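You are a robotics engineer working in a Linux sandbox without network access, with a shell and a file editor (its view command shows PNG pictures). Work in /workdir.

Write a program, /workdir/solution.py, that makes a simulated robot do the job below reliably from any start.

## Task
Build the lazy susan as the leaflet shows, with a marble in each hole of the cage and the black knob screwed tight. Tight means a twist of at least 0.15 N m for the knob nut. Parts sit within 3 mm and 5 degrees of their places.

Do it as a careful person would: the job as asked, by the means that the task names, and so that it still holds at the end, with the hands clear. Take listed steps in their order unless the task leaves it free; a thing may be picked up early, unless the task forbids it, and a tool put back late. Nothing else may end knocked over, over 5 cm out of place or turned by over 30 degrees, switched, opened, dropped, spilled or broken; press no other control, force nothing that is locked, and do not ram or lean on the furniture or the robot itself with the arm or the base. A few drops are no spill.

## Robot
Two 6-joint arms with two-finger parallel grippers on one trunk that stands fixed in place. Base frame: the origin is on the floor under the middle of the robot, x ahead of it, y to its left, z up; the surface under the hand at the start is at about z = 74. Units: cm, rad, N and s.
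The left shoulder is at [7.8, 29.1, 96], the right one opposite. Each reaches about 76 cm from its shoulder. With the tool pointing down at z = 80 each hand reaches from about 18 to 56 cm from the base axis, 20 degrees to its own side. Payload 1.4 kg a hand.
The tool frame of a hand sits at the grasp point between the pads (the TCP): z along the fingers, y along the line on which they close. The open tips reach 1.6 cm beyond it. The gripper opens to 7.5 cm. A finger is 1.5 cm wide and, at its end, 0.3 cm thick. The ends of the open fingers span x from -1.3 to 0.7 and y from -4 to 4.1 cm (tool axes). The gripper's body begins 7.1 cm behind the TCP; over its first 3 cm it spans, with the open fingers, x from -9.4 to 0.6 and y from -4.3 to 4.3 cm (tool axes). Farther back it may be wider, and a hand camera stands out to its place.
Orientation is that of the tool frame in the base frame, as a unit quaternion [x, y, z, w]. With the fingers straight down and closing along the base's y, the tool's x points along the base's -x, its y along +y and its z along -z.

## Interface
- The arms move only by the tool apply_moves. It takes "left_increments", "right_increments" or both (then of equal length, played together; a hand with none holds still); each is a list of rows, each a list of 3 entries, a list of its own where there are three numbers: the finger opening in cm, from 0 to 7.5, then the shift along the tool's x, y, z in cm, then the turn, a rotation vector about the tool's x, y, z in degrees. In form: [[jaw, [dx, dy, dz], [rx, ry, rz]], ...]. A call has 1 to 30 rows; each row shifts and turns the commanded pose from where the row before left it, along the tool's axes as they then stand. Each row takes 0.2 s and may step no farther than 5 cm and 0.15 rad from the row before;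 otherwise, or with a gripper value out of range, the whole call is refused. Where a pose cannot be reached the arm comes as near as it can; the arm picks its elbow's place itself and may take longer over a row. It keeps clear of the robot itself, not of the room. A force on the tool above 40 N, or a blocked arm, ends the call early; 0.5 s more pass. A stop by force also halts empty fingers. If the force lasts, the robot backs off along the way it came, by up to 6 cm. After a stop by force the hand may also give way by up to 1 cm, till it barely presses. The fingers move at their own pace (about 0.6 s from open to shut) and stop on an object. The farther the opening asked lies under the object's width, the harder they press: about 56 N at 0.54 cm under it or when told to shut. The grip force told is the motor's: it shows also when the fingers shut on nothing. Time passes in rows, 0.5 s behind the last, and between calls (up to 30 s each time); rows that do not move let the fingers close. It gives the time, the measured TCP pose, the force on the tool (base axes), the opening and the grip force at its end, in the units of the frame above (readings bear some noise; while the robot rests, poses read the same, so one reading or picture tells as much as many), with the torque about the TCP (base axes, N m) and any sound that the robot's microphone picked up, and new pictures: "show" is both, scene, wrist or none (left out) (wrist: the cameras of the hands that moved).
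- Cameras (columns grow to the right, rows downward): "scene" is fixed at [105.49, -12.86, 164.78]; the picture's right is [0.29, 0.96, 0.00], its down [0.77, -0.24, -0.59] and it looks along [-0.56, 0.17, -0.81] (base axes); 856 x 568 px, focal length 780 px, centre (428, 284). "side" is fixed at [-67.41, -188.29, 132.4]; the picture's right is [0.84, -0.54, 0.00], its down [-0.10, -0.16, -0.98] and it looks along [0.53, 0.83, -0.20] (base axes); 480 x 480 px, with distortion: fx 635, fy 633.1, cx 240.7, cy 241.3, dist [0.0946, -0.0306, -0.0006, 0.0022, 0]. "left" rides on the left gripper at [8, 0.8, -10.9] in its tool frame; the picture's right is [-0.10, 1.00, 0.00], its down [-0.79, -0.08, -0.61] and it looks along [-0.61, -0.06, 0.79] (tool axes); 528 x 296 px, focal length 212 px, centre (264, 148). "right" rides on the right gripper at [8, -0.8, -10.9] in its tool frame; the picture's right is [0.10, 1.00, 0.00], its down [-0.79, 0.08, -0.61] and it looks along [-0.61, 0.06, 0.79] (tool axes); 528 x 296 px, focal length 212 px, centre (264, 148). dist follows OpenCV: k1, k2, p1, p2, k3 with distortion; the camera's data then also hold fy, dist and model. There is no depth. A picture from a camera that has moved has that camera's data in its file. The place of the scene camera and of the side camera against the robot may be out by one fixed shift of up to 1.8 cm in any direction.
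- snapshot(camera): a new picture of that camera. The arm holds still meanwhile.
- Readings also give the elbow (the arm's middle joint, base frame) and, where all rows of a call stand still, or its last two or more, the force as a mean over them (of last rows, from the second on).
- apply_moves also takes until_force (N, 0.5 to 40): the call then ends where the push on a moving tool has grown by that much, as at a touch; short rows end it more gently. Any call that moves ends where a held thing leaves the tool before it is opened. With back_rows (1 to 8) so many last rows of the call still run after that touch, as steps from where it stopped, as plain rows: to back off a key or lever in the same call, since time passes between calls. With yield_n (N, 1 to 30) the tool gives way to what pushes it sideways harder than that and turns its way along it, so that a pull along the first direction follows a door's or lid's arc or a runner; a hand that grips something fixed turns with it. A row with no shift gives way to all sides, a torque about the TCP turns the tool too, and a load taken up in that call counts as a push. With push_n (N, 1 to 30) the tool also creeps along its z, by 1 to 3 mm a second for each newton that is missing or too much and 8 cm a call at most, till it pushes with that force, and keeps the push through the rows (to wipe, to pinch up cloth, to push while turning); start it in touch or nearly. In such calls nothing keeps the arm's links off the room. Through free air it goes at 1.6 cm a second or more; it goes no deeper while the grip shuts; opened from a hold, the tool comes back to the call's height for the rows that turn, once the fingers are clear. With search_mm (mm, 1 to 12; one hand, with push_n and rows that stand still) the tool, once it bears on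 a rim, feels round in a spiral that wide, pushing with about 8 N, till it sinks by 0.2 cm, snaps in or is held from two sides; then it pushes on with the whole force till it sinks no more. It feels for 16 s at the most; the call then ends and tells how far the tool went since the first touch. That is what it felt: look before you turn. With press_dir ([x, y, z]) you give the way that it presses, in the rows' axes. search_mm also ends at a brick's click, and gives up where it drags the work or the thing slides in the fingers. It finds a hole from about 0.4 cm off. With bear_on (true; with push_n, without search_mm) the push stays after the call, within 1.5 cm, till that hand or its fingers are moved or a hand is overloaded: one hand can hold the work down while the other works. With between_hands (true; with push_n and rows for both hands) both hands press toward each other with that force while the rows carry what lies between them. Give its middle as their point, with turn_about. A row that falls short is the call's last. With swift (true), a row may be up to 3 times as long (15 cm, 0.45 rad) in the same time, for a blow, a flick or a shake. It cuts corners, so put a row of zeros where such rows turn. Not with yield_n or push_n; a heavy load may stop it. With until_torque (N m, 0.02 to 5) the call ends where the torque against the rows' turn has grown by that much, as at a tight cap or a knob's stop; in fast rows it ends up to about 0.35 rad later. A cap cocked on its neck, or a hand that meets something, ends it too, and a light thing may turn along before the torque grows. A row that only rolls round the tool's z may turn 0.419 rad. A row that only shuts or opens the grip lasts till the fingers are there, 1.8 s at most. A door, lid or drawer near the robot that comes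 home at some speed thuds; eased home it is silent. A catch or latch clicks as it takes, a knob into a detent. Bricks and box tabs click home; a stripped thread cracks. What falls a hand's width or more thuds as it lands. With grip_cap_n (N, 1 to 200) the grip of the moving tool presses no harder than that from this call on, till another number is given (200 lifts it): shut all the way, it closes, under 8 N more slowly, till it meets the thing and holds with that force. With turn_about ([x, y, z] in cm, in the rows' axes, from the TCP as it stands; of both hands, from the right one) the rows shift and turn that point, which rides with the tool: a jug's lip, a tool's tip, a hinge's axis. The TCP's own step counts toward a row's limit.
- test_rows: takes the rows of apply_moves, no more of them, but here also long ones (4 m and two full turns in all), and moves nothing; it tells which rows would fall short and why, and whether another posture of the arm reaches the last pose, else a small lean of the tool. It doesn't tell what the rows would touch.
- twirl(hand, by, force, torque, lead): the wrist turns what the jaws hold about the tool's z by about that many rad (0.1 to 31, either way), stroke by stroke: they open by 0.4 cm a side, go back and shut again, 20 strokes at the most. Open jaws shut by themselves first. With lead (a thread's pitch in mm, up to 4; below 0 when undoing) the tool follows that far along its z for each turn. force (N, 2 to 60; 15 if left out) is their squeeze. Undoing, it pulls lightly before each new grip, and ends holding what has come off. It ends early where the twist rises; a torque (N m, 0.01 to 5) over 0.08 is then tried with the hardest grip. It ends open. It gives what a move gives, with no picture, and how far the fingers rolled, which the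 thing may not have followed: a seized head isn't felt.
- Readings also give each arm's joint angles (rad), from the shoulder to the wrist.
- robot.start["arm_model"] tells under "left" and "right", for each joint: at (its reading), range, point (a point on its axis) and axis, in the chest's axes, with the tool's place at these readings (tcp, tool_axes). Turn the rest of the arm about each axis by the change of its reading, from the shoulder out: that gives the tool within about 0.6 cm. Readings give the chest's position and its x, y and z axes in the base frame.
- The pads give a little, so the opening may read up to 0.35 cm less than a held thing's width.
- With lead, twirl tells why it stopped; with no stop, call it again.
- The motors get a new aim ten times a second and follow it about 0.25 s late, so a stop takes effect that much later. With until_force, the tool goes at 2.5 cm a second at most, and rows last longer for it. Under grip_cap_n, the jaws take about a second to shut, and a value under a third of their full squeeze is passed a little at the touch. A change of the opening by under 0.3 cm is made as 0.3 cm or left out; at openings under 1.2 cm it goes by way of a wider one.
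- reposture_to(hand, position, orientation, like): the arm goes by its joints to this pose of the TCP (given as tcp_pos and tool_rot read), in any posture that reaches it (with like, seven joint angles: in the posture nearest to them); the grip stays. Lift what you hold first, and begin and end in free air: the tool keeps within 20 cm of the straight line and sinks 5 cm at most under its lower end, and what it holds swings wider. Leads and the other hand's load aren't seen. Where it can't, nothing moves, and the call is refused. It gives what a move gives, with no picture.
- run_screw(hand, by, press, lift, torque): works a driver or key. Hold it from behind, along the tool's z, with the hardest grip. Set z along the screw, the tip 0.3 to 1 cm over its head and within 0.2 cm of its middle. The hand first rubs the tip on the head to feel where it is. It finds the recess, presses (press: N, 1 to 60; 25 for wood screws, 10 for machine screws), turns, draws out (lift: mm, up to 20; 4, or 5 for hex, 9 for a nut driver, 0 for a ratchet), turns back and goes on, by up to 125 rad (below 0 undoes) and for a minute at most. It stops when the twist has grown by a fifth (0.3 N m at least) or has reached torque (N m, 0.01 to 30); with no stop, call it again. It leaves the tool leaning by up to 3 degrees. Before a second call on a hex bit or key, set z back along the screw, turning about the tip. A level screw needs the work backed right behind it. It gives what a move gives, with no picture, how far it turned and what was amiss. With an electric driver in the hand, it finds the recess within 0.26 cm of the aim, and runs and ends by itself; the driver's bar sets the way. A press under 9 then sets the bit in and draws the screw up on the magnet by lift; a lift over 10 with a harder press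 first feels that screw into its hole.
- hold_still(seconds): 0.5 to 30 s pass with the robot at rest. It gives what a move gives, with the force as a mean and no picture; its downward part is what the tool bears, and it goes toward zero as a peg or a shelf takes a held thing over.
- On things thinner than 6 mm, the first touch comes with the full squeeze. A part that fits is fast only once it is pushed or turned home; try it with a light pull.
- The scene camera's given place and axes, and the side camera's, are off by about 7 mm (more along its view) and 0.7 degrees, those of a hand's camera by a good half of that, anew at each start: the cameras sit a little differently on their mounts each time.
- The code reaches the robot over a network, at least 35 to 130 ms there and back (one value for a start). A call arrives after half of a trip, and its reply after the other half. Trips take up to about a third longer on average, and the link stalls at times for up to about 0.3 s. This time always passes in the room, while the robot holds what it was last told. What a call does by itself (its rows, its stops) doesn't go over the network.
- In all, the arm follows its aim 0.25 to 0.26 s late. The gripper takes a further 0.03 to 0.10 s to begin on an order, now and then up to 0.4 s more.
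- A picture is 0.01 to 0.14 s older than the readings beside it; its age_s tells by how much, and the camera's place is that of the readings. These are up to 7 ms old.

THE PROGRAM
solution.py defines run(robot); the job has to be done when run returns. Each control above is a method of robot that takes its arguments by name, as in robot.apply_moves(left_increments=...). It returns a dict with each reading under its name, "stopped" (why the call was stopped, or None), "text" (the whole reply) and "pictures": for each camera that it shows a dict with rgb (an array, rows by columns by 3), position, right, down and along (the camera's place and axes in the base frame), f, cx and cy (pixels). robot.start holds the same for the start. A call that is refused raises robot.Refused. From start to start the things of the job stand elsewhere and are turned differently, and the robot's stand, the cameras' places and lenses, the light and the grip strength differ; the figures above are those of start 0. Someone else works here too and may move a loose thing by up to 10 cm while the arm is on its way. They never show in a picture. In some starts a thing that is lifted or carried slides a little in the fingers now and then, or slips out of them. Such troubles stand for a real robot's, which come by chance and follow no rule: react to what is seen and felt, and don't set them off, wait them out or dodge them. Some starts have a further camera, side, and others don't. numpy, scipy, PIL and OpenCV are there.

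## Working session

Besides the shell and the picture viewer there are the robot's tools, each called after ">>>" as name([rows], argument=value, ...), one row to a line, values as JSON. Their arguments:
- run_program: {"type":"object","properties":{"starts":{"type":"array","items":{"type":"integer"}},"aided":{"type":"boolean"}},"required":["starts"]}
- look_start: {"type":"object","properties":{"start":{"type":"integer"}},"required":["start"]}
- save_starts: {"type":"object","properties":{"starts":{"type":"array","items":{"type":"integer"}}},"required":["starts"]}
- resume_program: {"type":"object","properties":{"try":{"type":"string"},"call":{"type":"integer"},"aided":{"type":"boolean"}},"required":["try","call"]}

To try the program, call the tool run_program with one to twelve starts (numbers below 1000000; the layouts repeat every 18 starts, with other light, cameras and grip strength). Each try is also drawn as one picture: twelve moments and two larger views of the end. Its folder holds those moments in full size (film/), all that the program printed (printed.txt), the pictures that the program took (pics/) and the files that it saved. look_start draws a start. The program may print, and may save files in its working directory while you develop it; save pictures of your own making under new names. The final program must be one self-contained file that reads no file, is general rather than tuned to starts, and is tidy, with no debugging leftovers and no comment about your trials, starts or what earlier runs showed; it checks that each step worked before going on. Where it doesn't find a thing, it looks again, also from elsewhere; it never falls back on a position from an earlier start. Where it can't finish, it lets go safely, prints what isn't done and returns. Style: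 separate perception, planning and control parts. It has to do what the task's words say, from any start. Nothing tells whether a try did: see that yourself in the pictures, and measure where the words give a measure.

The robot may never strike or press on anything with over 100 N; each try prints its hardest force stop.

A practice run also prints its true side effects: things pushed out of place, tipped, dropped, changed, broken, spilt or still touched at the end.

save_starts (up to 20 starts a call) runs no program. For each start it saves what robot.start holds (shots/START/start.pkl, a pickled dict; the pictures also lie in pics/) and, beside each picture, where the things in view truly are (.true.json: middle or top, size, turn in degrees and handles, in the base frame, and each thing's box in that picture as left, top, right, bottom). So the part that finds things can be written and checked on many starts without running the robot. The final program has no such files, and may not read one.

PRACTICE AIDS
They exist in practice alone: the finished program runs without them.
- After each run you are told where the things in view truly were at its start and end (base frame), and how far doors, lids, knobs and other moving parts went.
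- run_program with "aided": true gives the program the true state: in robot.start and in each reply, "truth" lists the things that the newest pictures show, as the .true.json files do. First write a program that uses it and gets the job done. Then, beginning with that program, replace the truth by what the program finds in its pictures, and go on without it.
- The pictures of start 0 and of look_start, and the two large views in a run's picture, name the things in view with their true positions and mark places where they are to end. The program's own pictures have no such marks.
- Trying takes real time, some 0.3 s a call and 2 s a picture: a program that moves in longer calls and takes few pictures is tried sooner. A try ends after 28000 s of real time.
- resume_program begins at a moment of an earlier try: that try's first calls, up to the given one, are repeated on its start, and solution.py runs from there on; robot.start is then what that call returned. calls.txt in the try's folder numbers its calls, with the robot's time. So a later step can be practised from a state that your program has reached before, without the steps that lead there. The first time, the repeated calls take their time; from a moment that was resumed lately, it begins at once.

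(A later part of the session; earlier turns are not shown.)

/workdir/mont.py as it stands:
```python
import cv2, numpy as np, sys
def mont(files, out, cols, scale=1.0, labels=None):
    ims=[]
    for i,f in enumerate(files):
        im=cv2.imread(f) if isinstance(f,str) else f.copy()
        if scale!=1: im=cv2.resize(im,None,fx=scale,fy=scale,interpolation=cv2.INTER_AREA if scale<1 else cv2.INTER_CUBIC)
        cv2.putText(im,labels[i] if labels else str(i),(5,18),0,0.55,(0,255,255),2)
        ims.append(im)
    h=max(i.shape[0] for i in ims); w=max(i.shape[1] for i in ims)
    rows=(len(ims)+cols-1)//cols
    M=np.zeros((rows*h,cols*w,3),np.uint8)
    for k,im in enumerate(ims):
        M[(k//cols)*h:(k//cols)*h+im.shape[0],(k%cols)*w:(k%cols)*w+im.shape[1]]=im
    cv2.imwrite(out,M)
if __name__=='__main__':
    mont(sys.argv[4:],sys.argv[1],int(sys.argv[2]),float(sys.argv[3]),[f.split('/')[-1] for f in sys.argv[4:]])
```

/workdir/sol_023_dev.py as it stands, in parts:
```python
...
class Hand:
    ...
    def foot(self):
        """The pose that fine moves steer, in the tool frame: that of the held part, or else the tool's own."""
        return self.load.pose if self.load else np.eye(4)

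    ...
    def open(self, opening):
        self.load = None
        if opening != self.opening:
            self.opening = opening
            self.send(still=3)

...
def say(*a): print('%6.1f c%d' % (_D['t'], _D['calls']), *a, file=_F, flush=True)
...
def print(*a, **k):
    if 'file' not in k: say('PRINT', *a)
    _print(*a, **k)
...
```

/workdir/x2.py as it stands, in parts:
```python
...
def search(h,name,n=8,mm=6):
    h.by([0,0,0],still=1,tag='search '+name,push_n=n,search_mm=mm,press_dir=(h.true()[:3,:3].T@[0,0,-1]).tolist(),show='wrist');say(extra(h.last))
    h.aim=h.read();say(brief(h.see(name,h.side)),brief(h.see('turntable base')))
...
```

>>> run_program(starts=[1009,1010,1011,1012,1013,1014,1015,1016,1017,1018], aided=true)

```text
start 1009: the program ran to its end; ended at 1257 s after 750 calls; force stops 0; side effects: none; picture: runs/024_start1009/film.png
truly, at the start (base frame, cm): turntable base middle [57.0, -15.4, 78.8], turned -13.0 degrees; bush middle [65.5, -52.0, 77.3], turned -90.0 degrees; marble cage middle [62.0, -40.0, 75.6], turned -90.0 degrees; marble middle [46.5, -34.7, 76.2], turned 140.0 degrees; marble middle [50.5, -39.8, 75.9], turned 180.0 degrees; marble middle [26.8, -47.5, 75.1], turned -52.0 degrees; marble middle [39.6, -31.2, 75.1], turned 158.0 degrees; marble middle [27.0, -34.2, 75.1], turned 49.0 degrees; marble middle [45.6, -46.5, 76.2], turned 98.0 degrees; turntable top middle [54.4, 12.7, 76.2], turned -93.0 degrees; thick washer middle [58.0, -52.0, 75.0], turned -90.0 degrees; knob nut middle [41.5, -57.1, 76.0], turned 119.0 degrees; turntable tray middle [54.4, 12.7, 74.7], turned -93.0 degrees; marble tray middle [56.5, -43.5, 75.0], turned -90.0 degrees; yellow t-shirt middle [51.7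, -73.6, 76.3], its own corners (two of the hem, then the upper outer ends) [[53.7, -82.5, 74.2], [59.6, -75.5, 75.5], [60.5, -68.1, 75.1], [41.6, -77.1, 74.1]], the middle of its top edge [55.0, -62.9, 75.4], 24% lying open
truly, at the end (base frame, cm): turntable base middle [30.9, -5.2, 78.8], turned -18.0 degrees; bush middle [31.0, -5.2, 78.7], turned -33.0 degrees; marble cage middle [31.0, -5.2, 77.0], turned -38.0 degrees; marble middle [36.6, -2.9, 77.1], turned 139.0 degrees; marble middle [31.8, 1.0, 77.1], turned -155.0 degrees; marble middle [26.0, -1.3, 77.1], turned 24.0 degrees; marble middle [25.2, -7.5, 77.1], turned -170.0 degrees; marble middle [35.8, -9.0, 77.1], turned 77.0 degrees; marble middle [30.3, -11.3, 77.1], turned 140.0 degrees; turntable top middle [30.9, -5.2, 79.8], turned -137.0 degrees; thick washer middle [31.0, -5.3, 81.9], turned -33.0 degrees; knob nut middle [30.9, -5.2, 84.4], turned -70.0 degrees; marble tray middle [56.5, -43.5, 75.0], turned -90.0 degrees; turntable tray middle [54.4, 12.7, 74.7], turned -93.0 degrees
The lazy susan is built.

start 1010: the program ran to its end; ended at 416 s after 236 calls; force stops 1, the hardest at 42 N; side effects: none; picture: runs/024_start1010/film.png
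truly, at the start (base frame, cm): turntable base middle [54.6, -2.6, 78.8], turned 75.0 degrees; bush middle [65.5, -42.0, 77.3], turned -90.0 degrees; marble cage middle [62.0, -30.0, 75.6], turned -90.0 degrees; marble middle [50.5, -29.8, 75.9], turned 26.0 degrees; marble middle [34.3, -21.1, 75.1], turned 138.0 degrees; marble middle [44.0, -36.3, 76.2], turned -2.0 degrees; marble middle [45.7, -25.0, 75.9], turned 180.0 degrees; marble middle [45.7, -29.8, 75.9], turned 60.0 degrees; marble middle [43.9, -42.3, 75.7], turned -169.0 degrees; turntable top middle [54.3, 26.8, 76.2], turned -84.0 degrees; thick washer middle [58.0, -42.0, 75.0], turned -90.0 degrees; knob nut middle [25.7, -32.9, 76.0], turned -84.0 degrees; yellow t-shirt middle [51.7, -63.7, 76.3], its own corners (two of the hem, then the upper outer ends) [[53.7, -72.5, 74.2], [59.6, -65.5, 75.5], [60.5, -58.1, 75.1], [41.6, -67.1, 74.1]], the middle of its top edge [55.0, -52.9, 75.4], 24% lying open; marble tray middle [56.5, -33.5, 75.0], turned -90.0 degrees; turntable tray middle [54.3, 26.8, 74.7], turned -84.0 degrees
truly, at the end (base frame, cm): turntable base middle [31.0, -0.4, 78.8], turned 76.0 degrees; bush middle [31.0, -0.4, 78.7], turned -28.0 degrees; marble cage middle [31.0, -0.3, 81.5], turned -41.0 degrees; marble middle [50.5, -29.8, 75.9], turned 26.0 degrees; marble middle [34.3, -21.1, 75.1], turned 138.0 degrees; marble middle [44.0, -36.3, 76.2], turned -2.0 degrees; marble middle [45.7, -25.0, 75.9], turned 180.0 degrees; marble middle [45.7, -29.8, 75.9], turned 60.0 degrees; marble middle [43.9, -42.3, 75.7], turned -169.0 degrees; turntable top middle [54.3, 26.8, 76.2], turned -84.0 degrees; thick washer middle [58.0, -42.0, 75.0], turned -90.0 degrees;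 knob nut middle [25.7, -32.9, 76.0], turned -84.0 degrees; turntable tray middle [54.3, 26.8, 74.7], turned -84.0 degrees; marble tray middle [56.5, -33.5, 75.0], turned -90.0 degrees
truly, parts that move: brown carton back bottom flap turns from 90 (shut) to 0 (open) degrees: 0 at the start, 0 to 0 on the way, 0 at the end; brown carton left bottom flap turns from 90 (shut) to 0 (open) degrees: 0 at the start, 0 to 0 on the way, 0 at the end; brown carton front bottom flap turns from 90 (shut) to 0 (open) degrees: 0 at the start, 0 to 0 on the way, 0 at the end; brown carton right bottom flap turns from 90 (shut) to 0 (open) degrees: -0 at the start, -0 to -0 on the way, -0 at the end
Stopped: no cage is to be found within reach. Not done: the cage on the bush, a marble in each hole, the top on the marbles, the washer on the bolt, the knob screwed tight.

start 1011: the program ran to its end; ended at 1296 s after 762 calls; force stops 0; side effects: none; picture: runs/024_start1011/film.png
truly, at the start (base frame, cm): turntable base middle [54.8, 4.0, 78.8], turned -92.0 degrees; bush middle [65.5, -32.0, 77.3], turned -90.0 degrees; marble cage middle [62.0, -20.0, 75.6], turned -90.0 degrees; marble middle [48.3, -6.1, 75.1], turned 22.0 degrees; marble middle [39.0, -21.1, 75.1], turned 83.0 degrees; marble middle [34.7, -27.4, 75.1], turned 162.0 degrees; marble middle [49.8, -20.2, 76.2], turned -67.0 degrees; marble middle [45.7, -19.8, 75.9], turned 180.0 degrees; marble middle [52.0, -31.4, 75.7], turned 81.0 degrees; turntable top middle [54.9, 34.2, 76.2], turned -90.0 degrees; thick washer middle [58.0, -32.0, 75.0], turned -90.0 degrees; knob nut middle [43.8, -31.5, 76.6], turned -10.0 degrees; yellow t-shirt middle [51.7, -53.7, 76.3],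 its own corners (two of the hem, then the upper outer ends) [[53.7, -62.5, 74.2], [59.6, -55.5, 75.5], [60.5, -48.1, 75.1], [41.6, -57.1, 74.1]], the middle of its top edge [55.0, -42.9, 75.4], 24% lying open; turntable tray middle [54.9, 34.2, 74.7], turned -90.0 degrees; marble tray middle [56.5, -23.5, 75.0], turned -90.0 degrees
truly, at the end (base frame, cm): turntable base middle [32.2, 0.3, 78.8], turned -90.0 degrees; bush middle [32.2, 0.3, 78.7], turned -36.0 degrees; marble cage middle [32.2, 0.4, 77.0], turned -50.0 degrees; marble middle [30.1, -5.4, 77.1], turned 41.0 degrees; marble middle [36.2, -4.4, 77.1], turned 108.0 degrees; marble middle [28.2, 5.2, 77.1], turned -177.0 degrees; marble middle [26.2, -0.7, 77.1], turned -83.0 degrees; marble middle [34.5, 6.1, 77.1], turned -152.0 degrees; marble middle [38.3, 1.3, 77.1], turned 128.0 degrees; turntable top middle [32.2, 0.2, 79.8], turned -147.0 degrees; thick washer middle [32.2, 0.3, 81.9], turned -68.0 degrees; knob nut middle [32.2, 0.3, 84.4], turned 76.0 degrees; turntable tray middle [54.9, 34.2, 74.7], turned -90.0 degrees; marble tray middle [56.5, -23.5, 75.0], turned -90.0 degrees; yellow t-shirt middle [51.7, -53.7, 76.3], its own corners (two of the hem, then the upper outer ends) [[53.7, -62.5, 74.2], [59.6, -55.5, 75.5], [60.5, -48.1, 75.1], [41.6, -57.1, 74.1]], the middle of its top edge [55.0, -42.9, 75.4], 24% lying open
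The lazy susan is built.

start 1012: the program ran to its end; ended at 368 s after 225 calls; force stops 0; side effects: none; picture: runs/024_start1012/film.png
truly, at the start (base frame, cm): turntable base middle [57.5, -4.9, 78.8], turned -87.0 degrees; bush middle [65.5, -42.0, 77.3], turned -90.0 degrees; marble cage middle [62.0, -30.0, 75.6], turned -90.0 degrees; marble middle [50.5, -25.0, 75.9], turned 180.0 degrees; marble middle [50.5, -29.8, 75.9], turned 180.0 degrees; marble middle [31.3, -34.4, 75.1], turned -133.0 degrees; marble middle [39.7, -28.3, 75.1], turned 171.0 degrees; marble middle [45.7, -25.0, 75.9], turned 17.0 degrees; marble middle [48.2, -47.4, 75.1], turned 77.0 degrees; turntable top middle [54.9, 27.2, 76.2], turned -84.0 degrees; thick washer middle [58.0, -42.0, 75.0], turned -90.0 degrees; knob nut middle [43.9, -39.1, 76.6], turned -5.0 degrees; marble tray middle [56.5, -33.5, 75.0], turned -90.0 degrees; turntable tray middle [54.9, 27.2, 74.7], turned -84.0 degrees
truly, at the end (base frame, cm): turntable base middle [57.9, -5.4, 78.8], turned -99.0 degrees; bush middle [65.5, -42.0, 77.3], turned -90.0 degrees; marble cage middle [62.0, -30.0, 75.6], turned -90.0 degrees; marble middle [50.5, -25.0, 75.9], turned 180.0 degrees; marble middle [50.5, -29.8, 75.9], turned 180.0 degrees; marble middle [31.3, -34.4, 75.1], turned -133.0 degrees; marble middle [39.7, -28.3, 75.1], turned 171.0 degrees; marble middle [45.7, -25.0, 75.9], turned 17.0 degrees; marble middle [48.2, -47.4, 75.1], turned 77.0 degrees; turntable top middle [54.9, 27.2, 76.2], turned -84.0 degrees; thick washer middle [58.0, -42.0, 75.0], turned -90.0 degrees; knob nut middle [43.9, -39.1, 76.6], turned -5.0 degrees; turntable tray middle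 [54.9, 27.2, 74.7], turned -84.0 degrees; marble tray middle [56.5, -33.5, 75.0], turned -90.0 degrees
Trying again: the base came down on something.
Trying again: the base came down on something.
Trying again: the base came down on something.
Trying again: the base came down on something.
Trying again: the base came down on something.
Stopped: 5 attempts weren't enough. Not done: setting the base within reach, the bush on the bolt, the cage on the bush, a marble in each hole, the top on the marbles, the washer on the bolt, the knob screwed tight.

start 1013: the program ran to its end; ended at 1236 s after 724 calls; force stops 0; side effects: none; picture: runs/024_start1013/film.png
truly, at the start (base frame, cm): turntable base middle [50.6, -5.1, 78.8], turned 15.0 degrees; bush middle [65.5, -47.0, 77.3], turned -90.0 degrees; marble cage middle [62.0, -35.0, 75.6], turned -90.0 degrees; marble middle [39.6, -36.8, 75.1], turned 2.0 degrees; marble middle [50.5, -34.8, 75.9], turned 180.0 degrees; marble middle [52.1, -47.8, 75.7], turned -16.0 degrees; marble middle [40.2, -31.6, 75.1], turned -56.0 degrees; marble middle [50.9, -28.6, 76.2], turned -11.0 degrees; marble middle [45.8, -48.2, 75.7], turned -53.0 degrees; turntable top middle [54.7, 23.6, 76.2], turned -94.0 degrees; thick washer middle [58.0, -47.0, 75.0], turned -90.0 degrees; knob nut middle [23.6, -38.8, 76.0], turned 166.0 degrees; turntable tray middle [54.7, 23.6, 74.7], turned -94.0 degrees; yellow t-shirt middle [51.7, -68.7, 76.3], its own corners (two of the hem, then the upper outer ends) [[53.7, -77.5, 74.2], [59.6, -70.5, 75.5], [60.5, -63.1, 75.1], [41.6, -72.1, 74.1]], the middle of its top edge [55.0, -57.9, 75.4], 24% lying open; marble tray middle [56.5, -38.5, 75.0],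 turned -90.0 degrees
truly, at the end (base frame, cm): turntable base middle [30.3, -0.9, 78.8], turned 15.0 degrees; bush middle [30.4, -0.8, 78.7], turned -22.0 degrees; marble cage middle [30.4, -0.8, 77.0], turned -27.0 degrees; marble middle [30.6, -6.9, 77.1], turned 11.0 degrees; marble middle [25.1, -4.1, 77.1], turned -128.0 degrees; marble middle [24.9, 2.1, 77.1], turned 125.0 degrees; marble middle [35.7, 2.5, 77.1], turned -5.0 degrees; marble middle [30.2, 5.5, 77.1], turned -2.0 degrees; marble middle [35.8, -3.7, 77.1], turned -93.0 degrees; turntable top middle [30.4, -0.8, 79.8], turned -139.0 degrees; thick washer middle [30.4, -0.9, 81.9], turned -25.0 degrees; knob nut middle [30.3, -0.9, 84.4], turned -82.0 degrees; marble tray middle [56.5, -38.5, 75.0], turned -90.0 degrees; turntable tray middle [54.7, 23.6, 74.7], turned -94.0 degrees
The lazy susan is built.

start 1014: the program ran to its end; ended at 1250 s after 731 calls; force stops 0; side effects: none; picture: runs/024_start1014/film.png
truly, at the start (base frame, cm): turntable base middle [48.9, -0.5, 78.8], turned 87.0 degrees; bush middle [65.5, -37.0, 77.3], turned -90.0 degrees; marble cage middle [62.0, -25.0, 75.6], turned -90.0 degrees; marble middle [47.2, -18.4, 76.2], turned 60.0 degrees; marble middle [39.5, -24.5, 75.1], turned 52.0 degrees; marble middle [43.7, -33.7, 75.7], turned -77.0 degrees; marble middle [39.4, -16.9, 75.1], turned -1.0 degrees; marble middle [45.7, -24.8, 75.9], turned 180.0 degrees; marble middle [50.8, -38.8, 75.7], turned 109.0 degrees; turntable top middle [54.4, 31.2, 76.2], turned -94.0 degrees; thick washer middle [58.0, -37.0, 75.0], turned -90.0 degrees; knob nut middle [36.1, -42.3, 76.0], turned -118.0 degrees; yellow t-shirt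 middle [51.7, -58.7, 76.3], its own corners (two of the hem, then the upper outer ends) [[53.7, -67.5, 74.2], [59.6, -60.5, 75.5], [60.5, -53.1, 75.1], [41.6, -62.1, 74.1]], the middle of its top edge [55.0, -47.9, 75.4], 24% lying open; turntable tray middle [54.4, 31.2, 74.7], turned -94.0 degrees; marble tray middle [56.5, -28.5, 75.0], turned -90.0 degrees
truly, at the end (base frame, cm): turntable base middle [30.4, 1.1, 78.8], turned 88.0 degrees; bush middle [30.5, 1.2, 78.7], turned -28.0 degrees; marble cage middle [30.5, 1.2, 77.0], turned -44.0 degrees; marble middle [26.1, 5.5, 77.1], turned 60.0 degrees; marble middle [32.0, 7.3, 77.1], turned 97.0 degrees; marble middle [24.6, -0.5, 77.1], turned -89.0 degrees; marble middle [36.5, 3.0, 77.1], turned 38.0 degrees; marble middle [34.9, -3.2, 77.1], turned -149.0 degrees; marble middle [29.1, -4.8, 77.1], turned 97.0 degrees; turntable top middle [30.4, 1.2, 79.8], turned -146.0 degrees; thick washer middle [30.5, 1.2, 81.9], turned -29.0 degrees; knob nut middle [30.4, 1.1, 84.4], turned -37.0 degrees; turntable tray middle [54.4, 31.2, 74.7], turned -94.0 degrees; marble tray middle [56.5, -28.5, 75.0], turned -90.0 degrees; yellow t-shirt middle [51.7, -58.7, 76.3], its own corners (two of the hem, then the upper outer ends) [[53.7, -67.5, 74.2], [59.6, -60.5, 75.5], [60.5, -53.1, 75.1], [41.6, -62.1, 74.1]], the middle of its top edge [55.0, -47.9, 75.4], 24% lying open
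The lazy susan is built.

start 1015: the program ran to its end; ended at 1202 s after 749 calls; force stops 0; side effects: none; picture: runs/024_start1015/film.png
truly, at the start (base frame, cm): turntable base middle [59.2, 4.8, 78.8], turned -167.0 degrees; bush middle [65.5, -32.0, 77.3], turned -90.0 degrees; marble cage middle [62.0, -20.0, 75.6], turned -90.0 degrees; marble middle [50.5, -15.0, 75.9], turned 180.0 degrees; marble middle [50.5, -19.8, 75.9], turned 180.0 degrees; marble middle [50.5, -24.6, 75.9], turned 180.0 degrees; marble middle [46.0, -12.9, 76.2], turned -93.0 degrees; marble middle [39.3, -19.2, 75.1], turned 152.0 degrees; marble middle [39.5, -24.1, 75.1], turned -76.0 degrees; turntable top middle [56.7, 34.6, 76.2], turned -89.0 degrees; thick washer middle [58.0, -32.0, 75.0], turned -90.0 degrees; knob nut middle [45.8, -32.3, 76.6], turned 3.0 degrees; yellow t-shirt middle [51.7, -53.7, 76.3], its own corners (two of the hem, then the upper outer ends) [[53.7, -62.5, 74.2], [59.6, -55.5, 75.5], [60.5, -48.1, 75.1], [41.6, -57.1, 74.1]], the middle of its top edge [55.0, -42.9, 75.4], 24% lying open; turntable tray middle [56.7, 34.6, 74.7], turned -89.0 degrees; marble tray middle [56.5, -23.5, 75.0], turned -90.0 degrees
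truly, at the end (base frame, cm): turntable base middle [31.7, 0.2, 78.8], turned -171.0 degrees; bush middle [31.7, 0.3, 78.7], turned -41.0 degrees; marble cage middle [31.8, 0.3, 77.1], turned -53.0 degrees; marble middle [37.9, 1.1, 77.1], turned 168.0 degrees; marble middle [28.0, 5.2, 77.1], turned -150.0 degrees; marble middle [35.6, -4.5, 77.1], turned -148.0 degrees; marble middle [34.1, 6.1, 77.1], turned -66.0 degrees; marble middle [25.7, -0.4, 77.1], turned 159.0 degrees; marble middle [29.3, -5.4, 77.1], turned -39.0 degrees; turntable top middle [31.7, 0.3, 79.8], turned -151.0 degrees; thick washer middle [31.7, 0.3, 81.9], turned -39.0 degrees; knob nut middle [31.7, 0.2, 84.4], turned 12.0 degrees; turntable tray middle [56.7, 34.6, 74.7], turned -89.0 degrees; marble tray middle [56.5, -23.5, 75.0], turned -90.0 degrees; yellow t-shirt middle [51.7, -53.7, 76.3], its own corners (two of the hem, then the upper outer ends) [[53.7, -62.5, 74.2], [59.6, -55.5, 75.5], [60.5, -48.1, 75.1], [41.6, -57.1, 74.1]], the middle of its top edge [55.0, -42.9, 75.4], 24% lying open
The lazy susan is built.

start 1016: the program ran to its end; ended at 1259 s after 760 calls; force stops 1, the hardest at 40 N; side effects: none; picture: runs/024_start1016/film.png
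truly, at the start (base frame, cm): turntable base middle [52.0, 1.0, 78.8], turned 101.0 degrees; bush middle [65.5, -37.0, 77.3], turned -90.0 degrees; marble cage middle [62.0, -25.0, 75.6], turned -90.0 degrees; marble middle [44.0, -22.4, 76.2], turned 0.0 degrees; marble middle [39.1, -24.8, 75.1], turned 130.0 degrees; marble middle [52.4, -38.7, 75.7], turned -9.0 degrees; marble middle [39.5, -19.7, 75.1], turned 46.0 degrees; marble middle [48.5, -24.4, 76.2], turned 165.0 degrees; marble middle [36.0, -29.8, 75.1], turned 53.0 degrees; turntable top middle [54.1, 27.3, 76.2], turned -90.0 degrees; thick washer middle [58.0, -37.0, 75.0], turned -90.0 degrees; knob nut middle [34.5, -36.4, 76.0], turned 99.0 degrees; turntable tray middle [54.1, 27.3, 74.7], turned -90.0 degrees; yellow t-shirt middle [51.7, -58.6, 76.3], its own corners (two of the hem, then the upper outer ends) [[53.7, -67.5, 74.2], [59.6, -60.5, 75.5], [60.5, -53.1, 75.1], [41.6, -62.1, 74.1]], the middle of its top edge [55.0, -47.9, 75.4], 24% lying open; marble tray middle [56.5, -28.5, 75.0], turned -90.0 degrees
truly, at the end (base frame, cm): turntable base middle [30.0, -0.3, 78.8], turned 100.0 degrees; bush middle [30.0, -0.3, 78.7], turned -33.0 degrees; marble cage middle [29.9, -0.3, 77.0], turned -48.0 degrees; marble middle [25.8, 4.3, 77.1], turned 33.0 degrees; marble middle [31.9, 5.6, 77.1], turned 174.0 degrees; marble middle [23.9, -1.6, 77.1], turned 28.0 degrees; marble middle [34.2, -4.9, 77.1], turned 91.0 degrees; marble middle [36.1, 1.0, 77.1], turned -159.0 degrees; marble middle [28.1, -6.1, 77.1], turned 98.0 degrees; turntable top middle [29.9, -0.3, 79.8], turned -139.0 degrees; thick washer middle [30.0, -0.3, 81.9], turned -62.0 degrees; knob nut middle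 [30.0, -0.3, 84.4], turned -180.0 degrees; turntable tray middle [54.1, 27.3, 74.7], turned -90.0 degrees; marble tray middle [56.5, -28.5, 75.0], turned -90.0 degrees; yellow t-shirt middle [51.7, -58.6, 76.3], its own corners (two of the hem, then the upper outer ends) [[53.7, -67.5, 74.2], [59.6, -60.5, 75.5], [60.5, -53.1, 75.1], [41.6, -62.1, 74.1]], the middle of its top edge [55.0, -47.9, 75.4], 24% lying open
The lazy susan is built.

start 1017: the program ran to its end; ended at 1450 s after 932 calls; force stops 0; side effects: none; picture: runs/024_start1017/film.png
truly, at the start (base frame, cm): turntable base middle [57.3, -5.7, 78.8], turned 22.0 degrees; bush middle [65.5, -42.0, 77.3], turned -90.0 degrees; marble cage middle [62.0, -30.0, 75.6], turned -90.0 degrees; marble middle [46.0, -23.4, 76.2], turned 63.0 degrees; marble middle [51.0, -28.8, 76.2], turned -160.0 degrees; marble middle [39.2, -32.5, 75.1], turned -87.0 degrees; marble middle [39.5, -20.1, 75.1], turned 41.0 degrees; marble middle [45.7, -29.8, 75.9], turned 180.0 degrees; marble middle [50.5, -38.6, 75.7], turned -68.0 degrees; turntable top middle [55.4, 22.1, 76.2], turned -85.0 degrees; thick washer middle [58.0, -42.0, 75.0], turned -90.0 degrees; knob nut middle [44.6, -47.2, 76.0], turned -59.0 degrees; marble tray middle [56.5, -33.5, 75.0], turned -90.0 degrees; turntable tray middle [55.4, 22.1, 74.7], turned -85.0 degrees
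truly, at the end (base frame, cm): turntable base middle [30.3, -1.8, 78.8], turned 24.0 degrees; bush middle [30.4, -1.8, 78.7], turned -23.0 degrees; marble cage middle [30.4, -1.7, 77.0], turned -40.0 degrees; marble middle [36.2, 0.4, 77.1], turned 80.0 degrees; marble middle [29.3, -7.9, 77.1], turned 99.0 degrees; marble middle [31.5, 4.4, 77.1], turned -25.0 degrees; marble middle [24.6, -3.7, 77.1], turned -165.0 degrees; marble middle [25.7, 2.4, 77.1], turned -116.0 degrees; marble middle [35.1, -5.7, 77.1], turned -14.0 degrees; turntable top middle [30.4, -1.7, 79.8], turned -123.0 degrees; thick washer middle [30.3, -1.8, 81.9], turned -23.0 degrees; knob nut middle [30.3, -1.8, 84.4], turned 29.0 degrees; marble tray middle [56.5, -33.5, 75.0], turned -90.0 degrees; turntable tray middle [55.4, 22.1, 74.7], turned -85.0 degrees; yellow t-shirt middle [51.7, -63.7, 76.3], its own corners (two of the hem, then the upper outer ends) [[53.7, -72.5, 74.2], [59.6, -65.5, 75.5], [60.5, -58.1, 75.1], [41.6, -67.1, 74.1]], the middle of its top edge [55.0, -52.9, 75.4], 24% lying open
The lazy susan is built.

start 1018: the program ran to its end; ended at 1304 s after 752 calls; force stops 0; side effects: none; picture: runs/024_start1018/film.png
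truly, at the start (base frame, cm): turntable base middle [47.4, -6.3, 78.8], turned -161.0 degrees; bush middle [65.5, -42.0, 77.3], turned -90.0 degrees; marble cage middle [62.0, -30.0, 75.6], turned -90.0 degrees; marble middle [50.5, -25.0, 75.9], turned 180.0 degrees; marble middle [36.2, -21.3, 75.1], turned 49.0 degrees; marble middle [39.3, -40.2, 75.1], turned 164.0 degrees; marble middle [39.2, -27.2, 75.1], turned -65.0 degrees; marble middle [48.6, -29.2, 76.2], turned 110.0 degrees; marble middle [50.5, -34.6, 75.9], turned 27.0 degrees; turntable top middle [55.1, 27.1, 76.2], turned -88.0 degrees; thick washer middle [58.0, -42.0, 75.0], turned -90.0 degrees; knob nut middle [51.0, -44.0, 76.6], turned 149.0 degrees; turntable tray middle [55.1, 27.1, 74.7], turned -88.0 degrees; yellow t-shirt middle [51.7, -63.7, 76.3], its own corners (two of the hem, then the upper outer ends) [[53.7, -72.5, 74.2], [59.6, -65.5, 75.5], [60.5, -58.1, 75.1], [41.6, -67.1, 74.1]], the middle of its top edge [55.0, -52.9, 75.4], 24% lying open; marble tray middle [56.5, -33.5, 75.0], turned -90.0 degrees
truly, at the end (base frame, cm): turntable base middle [30.4, 1.6, 78.8], turned -170.0 degrees; bush middle [30.4, 1.6, 78.7], turned -28.0 degrees; marble cage middle [30.5, 1.7, 77.0], turned -41.0 degrees; marble middle [31.7, 7.7, 77.1], turned -179.0 degrees; marble middle [36.4, 3.7, 77.1], turned 73.0 degrees; marble middle [25.8, 5.7, 77.1], turned -136.0 degrees; marble middle [29.3, -4.5, 77.1], turned 4.0 degrees; marble middle [35.2, -2.4, 77.1], turned 149.0 degrees; marble middle [24.6, -0.4, 77.1], turned 58.0 degrees; turntable top middle [30.4, 1.7, 79.8], turned -139.0 degrees; thick washer middle [30.4, 1.6, 81.9], turned -20.0 degrees; knob nut middle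 [30.4, 1.6, 84.4], turned -123.0 degrees; marble tray middle [56.5, -33.5, 75.0], turned -90.0 degrees; turntable tray middle [55.1, 27.1, 74.7], turned -88.0 degrees
The lazy susan is built.
```

```bash
cd /workdir && cat s.sh && grep -n 'PRINT\|EXTRA' runs/024_start1012/say.txt | cut -c1-200 | head; grep -n 'set_on_site\|shut<' runs/024_start1012/say.txt | head -16 | cut -c1-210
```

```text
#!/bin/bash
# s.sh run from to [width] : log lines of calls from..to
f=$(ls -d /workdir/runs/$1* | head -1)/say.txt
awk -v a=$2 -v b=$3 '{c=substr($2,2)+0; if (c>=a && c<=b) print}' $f | grep -v 'EXTRA\|LOOK' | sed -E 's/ +/ /g; s/\[ /[/g; s/ \]/]/g; s/<(attempt|repeat|fill_cage|add_marble|run|add)//g; s/^ ?[0-9.]+ //' | cut -c1-${4:-170}
82:  91.0 c50 PRINT Trying again: the base came down on something.
128: 151.6 c88 PRINT Trying again: the base came down on something.
177: 215.2 c129 EXTRA right hand out of reach, approached as far as the arm can: row 2 (row 2: the arm would meet the robot's body; short by 0.3 cm and 0.0 rad)
178: 215.2 c129 PRINT Trying again: the base came down on something.
227: 280.2 c170 PRINT Trying again: the base came down on something.
273: 341.0 c208 PRINT Trying again: the base came down on something.
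290: 363.3 c224 PRINT Stopped: 5 attempts weren't enough. Not done: setting the base within reach, the bush on the bolt, the cage on the bush, a marble in each hole, the top on the marbles, the washer
74:  79.8 c43  . r shut<grasp<fetch n 3 p [59.35 -5.05 80.14] yt 25 32 lag [-0.27  0.16  0.09] F [-7.7 -2.7  1.8] Tz 0.06 w 0.74 
76:  85.2 c45  . r travel<set_on_site<move_base n 15 p [29.98 -1.96 83.19] yt 25 32 lag [-0.9  -0.69 -0.22] F [ 0.2  0.9 -1.4] Tz 0.05 w 0.74 
77:  86.3 c46  . r advance<set_on_site<move_base n 3 p [29.95 -1.76 82.54] yt 25 31 lag [-0.95 -0.81 -0.35] F [-2.4 -6.1 -2.9] Tz 0.09 w 0.74 
78:  87.5 c47  . r advance<set_on_site<move_base n 3 p [29.97 -1.48 82.01] yt 25 31 lag [-0.99 -0.75 -0.38] F [-1.3 -4.6 -2.8] Tz 0.08 w 0.74 
79:  88.7 c48  . r advance<set_on_site<move_base n 3 p [30.1  -1.28 81.57] yt 25 32 lag [-0.89 -0.6  -0.32] F [ 0.8 -1.1 -1.3] Tz 0.08 w 0.74 
80:  89.8 c49  . r advance<set_on_site<move_base n 3 p [30.08 -1.45 81.1 ] yt 25 32 lag [-0.87 -0.7  -0.28] F [-1.2 -0.9  0.1] Tz -0.02 w 0.74 
81:  91.0 c50  . r advance<set_on_site<move_base n 3 p [30.   -1.4  80.98] yt 25 31 lag [-0.93 -0.68  0.1 ] F [0.9 0.9 8.4] Tz 0.01 w 0.74 
121: 141.5 c82  . r shut<grasp<fetch n 3 p [59.56 -5.05 80.22] yt 25 32 lag [-0.11  0.08  0.43] F [-11.9  -5.8   1.2] Tz 0.05 w 0.74 
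123: 146.9 c84  . r travel<set_on_site<move_base n 15 p [30.33 -1.89 83.04] yt 25 32 lag [-0.65 -0.65 -0.08] F [ 0.5  0.3 -1.6] Tz 0.04 w 0.74 
124: 148.1 c85  . r advance<set_on_site<move_base n 3 p [30.09 -1.83 82.45] yt 25 32 lag [-0.75 -0.89 -0.17] F [-2.1 -3.7 -1.7] Tz 0.04 w 0.74 
125: 149.2 c86  . r advance<set_on_site<move_base n 3 p [29.84 -1.47 81.85] yt 26 32 lag [-1.01 -0.78 -0.26] F [ 1.5  0.7 -2.5] Tz 0.07 w 0.74 
126: 150.4 c87  . r advance<set_on_site<move_base n 3 p [30.04 -1.29 81.56] yt 26 33 lag [-0.97 -0.64 -0.06] F [-0.3 -0.3 -0.8] Tz 0.02 w 0.74 
127: 151.6 c88  . r advance<set_on_site<move_base n 3 p [29.95 -1.28 81.23] yt 26 32 lag [-1.09 -0.55  0.12] F [-0.8 -2.4 11.8] Tz 0.06 w 0.74 
169: 203.8 c122  . r shut<grasp<fetch n 3 p [59.49 -5.09 80.17] yt 24 32 lag [-0.27 -0.    0.43] F [-8.1 -4.4  2.3] Tz 0.1 w 0.73 
171: 209.4 c124  . r travel<set_on_site<move_base n 15 p [30.01 -1.95 83.08] yt 25 32 lag [-0.9  -0.71 -0.04] F [-0.2 -0.7 -1.9] Tz 0.07 w 0.74 
172: 210.6 c125  . r advance<set_on_site<move_base n 3 p [30.1  -1.66 82.59] yt 25 32 lag [-0.81 -0.72 -0.03] F [-0.3 -0.3  0.6] Tz 0.05 w 0.74 
```

```bash
cd /workdir && n=$(grep -n EXTRA runs/024_start1010/say.txt | head -1 | cut -d: -f1); sed -n "$((n-22)),$((n+16))p" runs/024_start1010/say.txt | cut -c1-200
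```

```text
 313.4 c174 LOOK 53 right line_up<thread<attempt
 313.4 c174 FIT 53 measure_load cage [30.88 -0.22 85.86] sup 0.81 sd [0.   0.   0.01] err [0.09 0.27 0.26] tilt 1/0.9 moved [-0.04  0.01  0.01] [-0.16 -0.29  0.16] 0.1s
 314.4 c175  . r settle<thread<attempt n 2 p [30.74 -0.64 87.77] yt 50 24 lag [-0.34 -0.27 -0.18] F [0.9 1.  0.3] Tz 0.09 w 3.7 
 315.4 c176  . r creep<settle<thread n 2 p [30.92 -0.36 87.44] yt 50 23 lag [-0.24 -0.19 -0.2 ] F [-3.4 -4.3 -0.5] Tz 0.05 w 3.7 
 316.6 c177  . r advance<thread<attempt n 3 p [30.88 -0.37 86.94] yt 50 24 lag [-0.21 -0.16 -0.2 ] F [-1.5 -2.1  0.1] Tz 0.1 w 3.7 
 317.7 c178  . r advance<thread<attempt n 3 p [30.92 -0.42 86.49] yt 50 24 lag [-0.13 -0.19 -0.15] F [ 1.1 -0.1  0.7] Tz 0.05 w 3.7 
 318.9 c179  . r advance<thread<attempt n 3 p [30.83 -0.39 85.98] yt 50 24 lag [-0.15 -0.17 -0.16] F [-1.  -0.9  1.6] Tz 0.1 w 3.7 
 320.1 c180  . r advance<thread<attempt n 3 p [30.77 -0.44 85.54] yt 50 24 lag [-0.19 -0.21 -0.1 ] F [ 0.3 -0.8  1.4] Tz 0.07 w 3.7 
 321.2 c181  . r advance<thread<attempt n 3 p [30.89 -0.35 85.04] yt 50 24 lag [-0.1  -0.13 -0.11] F [-1.2 -0.6  1.1] Tz 0.1 w 3.7 
 322.4 c182  . r advance<thread<attempt n 3 p [30.78 -0.39 84.57] yt 50 24 lag [-0.16 -0.14 -0.14] F [ 0.7 -0.6  2.1] Tz 0.08 w 3.7 
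 323.4 c183  . r creep<advance<probe n 2 p [30.7  -0.44 84.29] yt 50 23 lag [-0.27 -0.19 -0.21] F [-1.2 -2.   0.1] Tz 0.07 w 3.7 
 324.3 c184  . r creep<advance<probe n 2 p [30.82 -0.36 84.1 ] yt 50 23 lag [-0.22 -0.16 -0.2 ] F [-3.6 -4.1 -0.8] Tz 0.05 w 3.7 
 325.3 c185  . r creep<advance<probe n 2 p [30.85 -0.41 83.96] yt 50 23 lag [-0.2  -0.21 -0.14] F [-3.  -4.   0.5] Tz 0.06 w 3.7 
 326.2 c186  . r creep<advance<probe n 2 p [30.88 -0.36 83.74] yt 50 22 lag [-0.17 -0.19 -0.16] F [-1.6 -1.8  1.6] Tz 0.06 w 3.7 
 327.2 c187  . r advance<probe<thread n 2 p [30.93 -0.4  83.54] yt 50 23 lag [-0.08 -0.24 -0.11] F [ 0.7 -0.2  1.7] Tz 0.04 w 3.7 
 328.2 c188  . r advance<probe<thread n 2 p [30.91 -0.34 83.32] yt 50 23 lag [-0.04 -0.21 -0.08] F [-0.9 -0.3  4.3] Tz 0.06 w 3.7 
 329.1 c189  . r advance<probe<thread n 2 p [30.88 -0.32 83.3 ] yt 50 23 lag [-0.02 -0.18  0.02] F [0.3 0.5 7.2] Tz 0.04 w 3.7 
 330.1 c190  . r advance<probe<thread n 2 p [30.84 -0.31 83.28] yt 50 23 lag [-0.03 -0.15  0.11] F [ 1.9 -0.5 10.1] Tz 0.08 w 3.7 
 331.3 c191  . r advance<press_home<attempt n 3 p [30.81 -0.26 83.16] yt 50 23 lag [-0.06 -0.09  0.49] F [-2.4 -3.9 19.8] Tz 0.08 w 3.7 
 332.4 c192  . r advance<press_home<attempt n 3 p [30.77 -0.29 83.  ] yt 50 23 lag [-0.12 -0.09  0.83] F [-3.  -5.3 26.8] Tz 0.06 w 3.7 
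 333.6 c193  . r advance<press_home<attempt n 3 p [30.77 -0.41 82.64] yt 50 22 lag [-0.17 -0.19  0.97] F [-4.6 -5.5 32. ] Tz 0.04 w 3.7 
 334.7 c194  . r advance<press_home<attempt n 3 p [30.86 -0.24 83.15] yt 50 23 lag [-0.12 -0.08  1.97] F [-3.6 -3.8 16.1] Tz 0.03 w 3.7 stops so far: 1, the hardest at 42 N stopped in row 3 (right han
 334.7 c194 EXTRA stops so far: 1, the hardest at 42 N | stopped in row 3 (right hand): the force on the tool passed its limit at 42 N (the readings are from after the stop); the commanded pose is now
 335.7 c195  . r ease<release<press_home n 2 p [30.92 -0.28 83.22] yt 50 23 lag [ 0.06 -0.04 -0.29] F [-3.1 -2.7  7.3] Tz 0.0 w 3.7 stops so far: 1, the hardest at 42 N
 335.7 c195 EXTRA stops so far: 1, the hardest at 42 N
 336.7 c196  . r ease<release<press_home n 2 p [30.9  -0.24 83.24] yt 50 23 lag [ 0.04 -0.   -0.41] F [-3.7 -4.5  6.2] Tz -0.01 w 3.7 stops so far: 1, the hardest at 42 N
 336.7 c196 EXTRA stops so far: 1, the hardest at 42 N
 337.6 c197  . r ease<release<press_home n 2 p [30.87 -0.19 83.27] yt 50 23 lag [ 0.01  0.05 -0.48] F [-1.5 -1.4  2.6] Tz 0.03 w 3.7 stops so far: 1, the hardest at 42 N
 337.6 c197 EXTRA stops so far: 1, the hardest at 42 N
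 339.0 c198  . r open<release<press_home n 3 p [30.89 -0.21 83.29] yt 50 23 lag [ 0.03  0.03 -0.47] F [-1.  -0.9  1. ] Tz -0.02 w 6.0 stops so far: 1, the hardest at 42 N
 339.0 c198 EXTRA stops so far: 1, the hardest at 42 N
 340.4 c199  . r move<release<press_home n 4 p [30.76 -0.44 85.31] yt 50 22 lag [-0.1  -0.2  -0.94] F [ 0.9 -0.2 -4.4] Tz 0.01 w 6.0 stops so far: 1, the hardest at 42 N
 340.4 c199 EXTRA stops so far: 1, the hardest at 42 N
 341.9 c200  . r travel<attempt<repeat n 5 p [28.78 -2.99 89.77] yt 50 8 lag [-0.16 -0.02 -0.66] F [-3.2 -3.8 -0.6] Tz -0.01 w 6.0 stops so far: 1, the hardest at 42 N
 341.9 c200 EXTRA stops so far: 1, the hardest at 42 N
 342.7 c201  . r look<look<attempt n 1 p [28.77 -3.01 89.77] yt 50 8 lag [-0.17 -0.04 -0.66] F [-3.6 -4.  -1.2] Tz -0.01 w 6.0 stops so far: 1, the hardest at 42 N
 342.7 c201 EXTRA stops so far: 1, the hardest at 42 N
 342.7 c201 LOOK 54 right attempt<repeat<add
 342.7 c201 FIT 54 recognise cage NONE
```

```bash
cd /workdir && cat > st4.py <<'E'
import sys,glob,re
import numpy as np
for r in sorted(sum([glob.glob(f'runs/{p}*') for p in sys.argv[2:]],[])):
    L=[l for l in open(r+'/say.txt')]
    name=sys.argv[1];out=[];z0=None;on=False
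    for l in L:
        m=re.search(r'measure_load '+name+r' \[(.*?)\].*err \[(.*?)\] tilt (\S+)',l)
        if m: foot=np.array(m[1].split(),float);err=np.array(m[2].split(),float);z0=last-(foot[2]-err[2]);tilt=m[3];on=True;out=[]
        m=re.search(r'\. [lr] (\S+) n \d+ p \[(.*?)\] yt (\S+) (\S+) lag \[(.*?)\] F \[(.*?)\]',l)
        if m:
            last=float(m[2].split()[2]);F=np.array(m[6].split(),float)
            if on and ('press_home' in m[1] and 'advance' in m[1] or 'probe' in m[1] and F[2]>4): out.append('%.1f:%.0f'%(last-z0-74,F[2]))
            if on and 'release' in m[1]: on=False;print(r[-4:],tilt,' '.join(out))
E
python st4.py cage 023 024; python lv.py 024_start1010 f528 2 53 54
```

```text
rt11 0/0.7 6.5:4 6.2:11 5.9:17 5.5:20 5.1:20 4.5:19 4.0:20 3.6:20 3.1:20 2.6:20 2.2:20 1.9:21 1.9:23
rt12 1/0.6 6.3:6 6.0:11 5.6:14 5.2:16 4.7:16 4.2:15 3.7:15 3.1:16 2.6:15 2.5:17 2.4:16 2.1:15 1.9:18 1.8:24 1.8:27 1.7:29
rt13 1/0.6 6.6:4 6.6:6 6.6:13 6.0:9 5.8:16 5.4:19 4.9:18 4.4:18 3.9:19 3.4:18 2.8:19 2.5:18 2.2:17 1.9:21 1.8:27 1.7:28
rt14 1/0.7 6.2:7 5.9:14 5.5:15 5.1:14 4.5:15 4.1:14 3.6:13 3.0:14 2.5:14 2.3:14 1.9:13 1.8:19 1.8:22 1.8:24 1.8:27
rt15 1/0.7 6.4:6 5.9:13 5.5:14 4.9:15 4.5:14 4.0:14 3.5:15 3.0:14 2.5:15 2.3:16 2.0:15 1.8:22 1.8:23 1.8:27 1.7:28
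rt16 1/1.1 7.5:4 7.5:10 7.4:6 7.4:9 7.4:7 7.4:10 6.4:8 6.0:14 5.7:18 5.3:18 4.7:18 4.3:18 3.8:18 3.4:19 2.8:17 2.6:18 2.5:19 2.2:18 1.9:18 1.8:23 1.8:24 1.8:26
rt17 0/0.1 6.2:10 5.9:14 5.7:20 5.2:21 4.7:21 4.2:21 3.7:20 3.2:21 2.7:20 2.5:19 2.2:21 1.9:20 1.7:22 1.7:21 1.6:24
rt18 0/0.3 7.5:6 7.4:9 7.4:12 6.3:8 6.0:12 5.6:14 5.1:14 4.6:14 4.2:15 3.7:14 3.2:13 2.7:14 2.5:15 2.3:14 2.0:14 1.8:19 1.8:20 1.8:24
1009 1/0.3 7.3:5 7.3:10 6.2:9 5.9:13 5.5:16 4.9:16 4.5:17 4.0:16 3.4:16 2.9:17 2.4:17 2.1:16 1.8:19 1.8:22 1.7:27
1010 1/0.9 6.6:4 6.6:7 6.5:10 6.4:20 6.3:27 5.9:32 6.4:16
1011 1/0.2 6.3:7 6.0:10 5.7:16 5.2:16 4.7:16 4.2:16 3.7:17 3.2:17 2.7:17 2.5:17 2.2:18 1.9:18 1.8:21 1.8:22
1013 0/0.8 6.5:6 6.2:9 5.9:19 5.6:21 5.0:21 4.6:21 4.0:20 3.6:20 3.1:21 2.6:20 2.3:20 2.0:21 1.8:22 1.8:24
1014 1/0.6 6.3:8 5.9:14 5.4:16 4.9:16 4.4:16 3.9:17 3.4:16 2.9:16 2.5:17 2.2:17 2.0:20 1.8:26 1.7:27 1.6:29
1015 1/0.6 7.4:6 7.4:8 7.3:14 6.3:6 6.0:11 5.5:16 5.2:15 4.7:17 4.2:17 3.8:17 3.1:16 2.6:15 2.3:16 2.1:17 1.8:18
1016 1/0.7 6.7:5 6.7:5 6.6:10 6.5:20 6.2:27 5.9:32 6.4:16
1017 1/0.6 6.4:11 6.0:17 5.7:21 5.1:22 4.7:22 4.2:22 3.7:22 3.3:21 2.7:21 2.6:21 2.2:20 2.0:21 1.8:24 1.8:26
1018 0/0.4 7.4:6 7.4:7 7.4:11 6.3:8 6.0:13 5.7:19 5.3:21 4.8:21 4.2:20 3.8:21 3.2:21 2.8:19 2.5:20 2.2:21 1.9:19 1.8:23 1.7:27
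```

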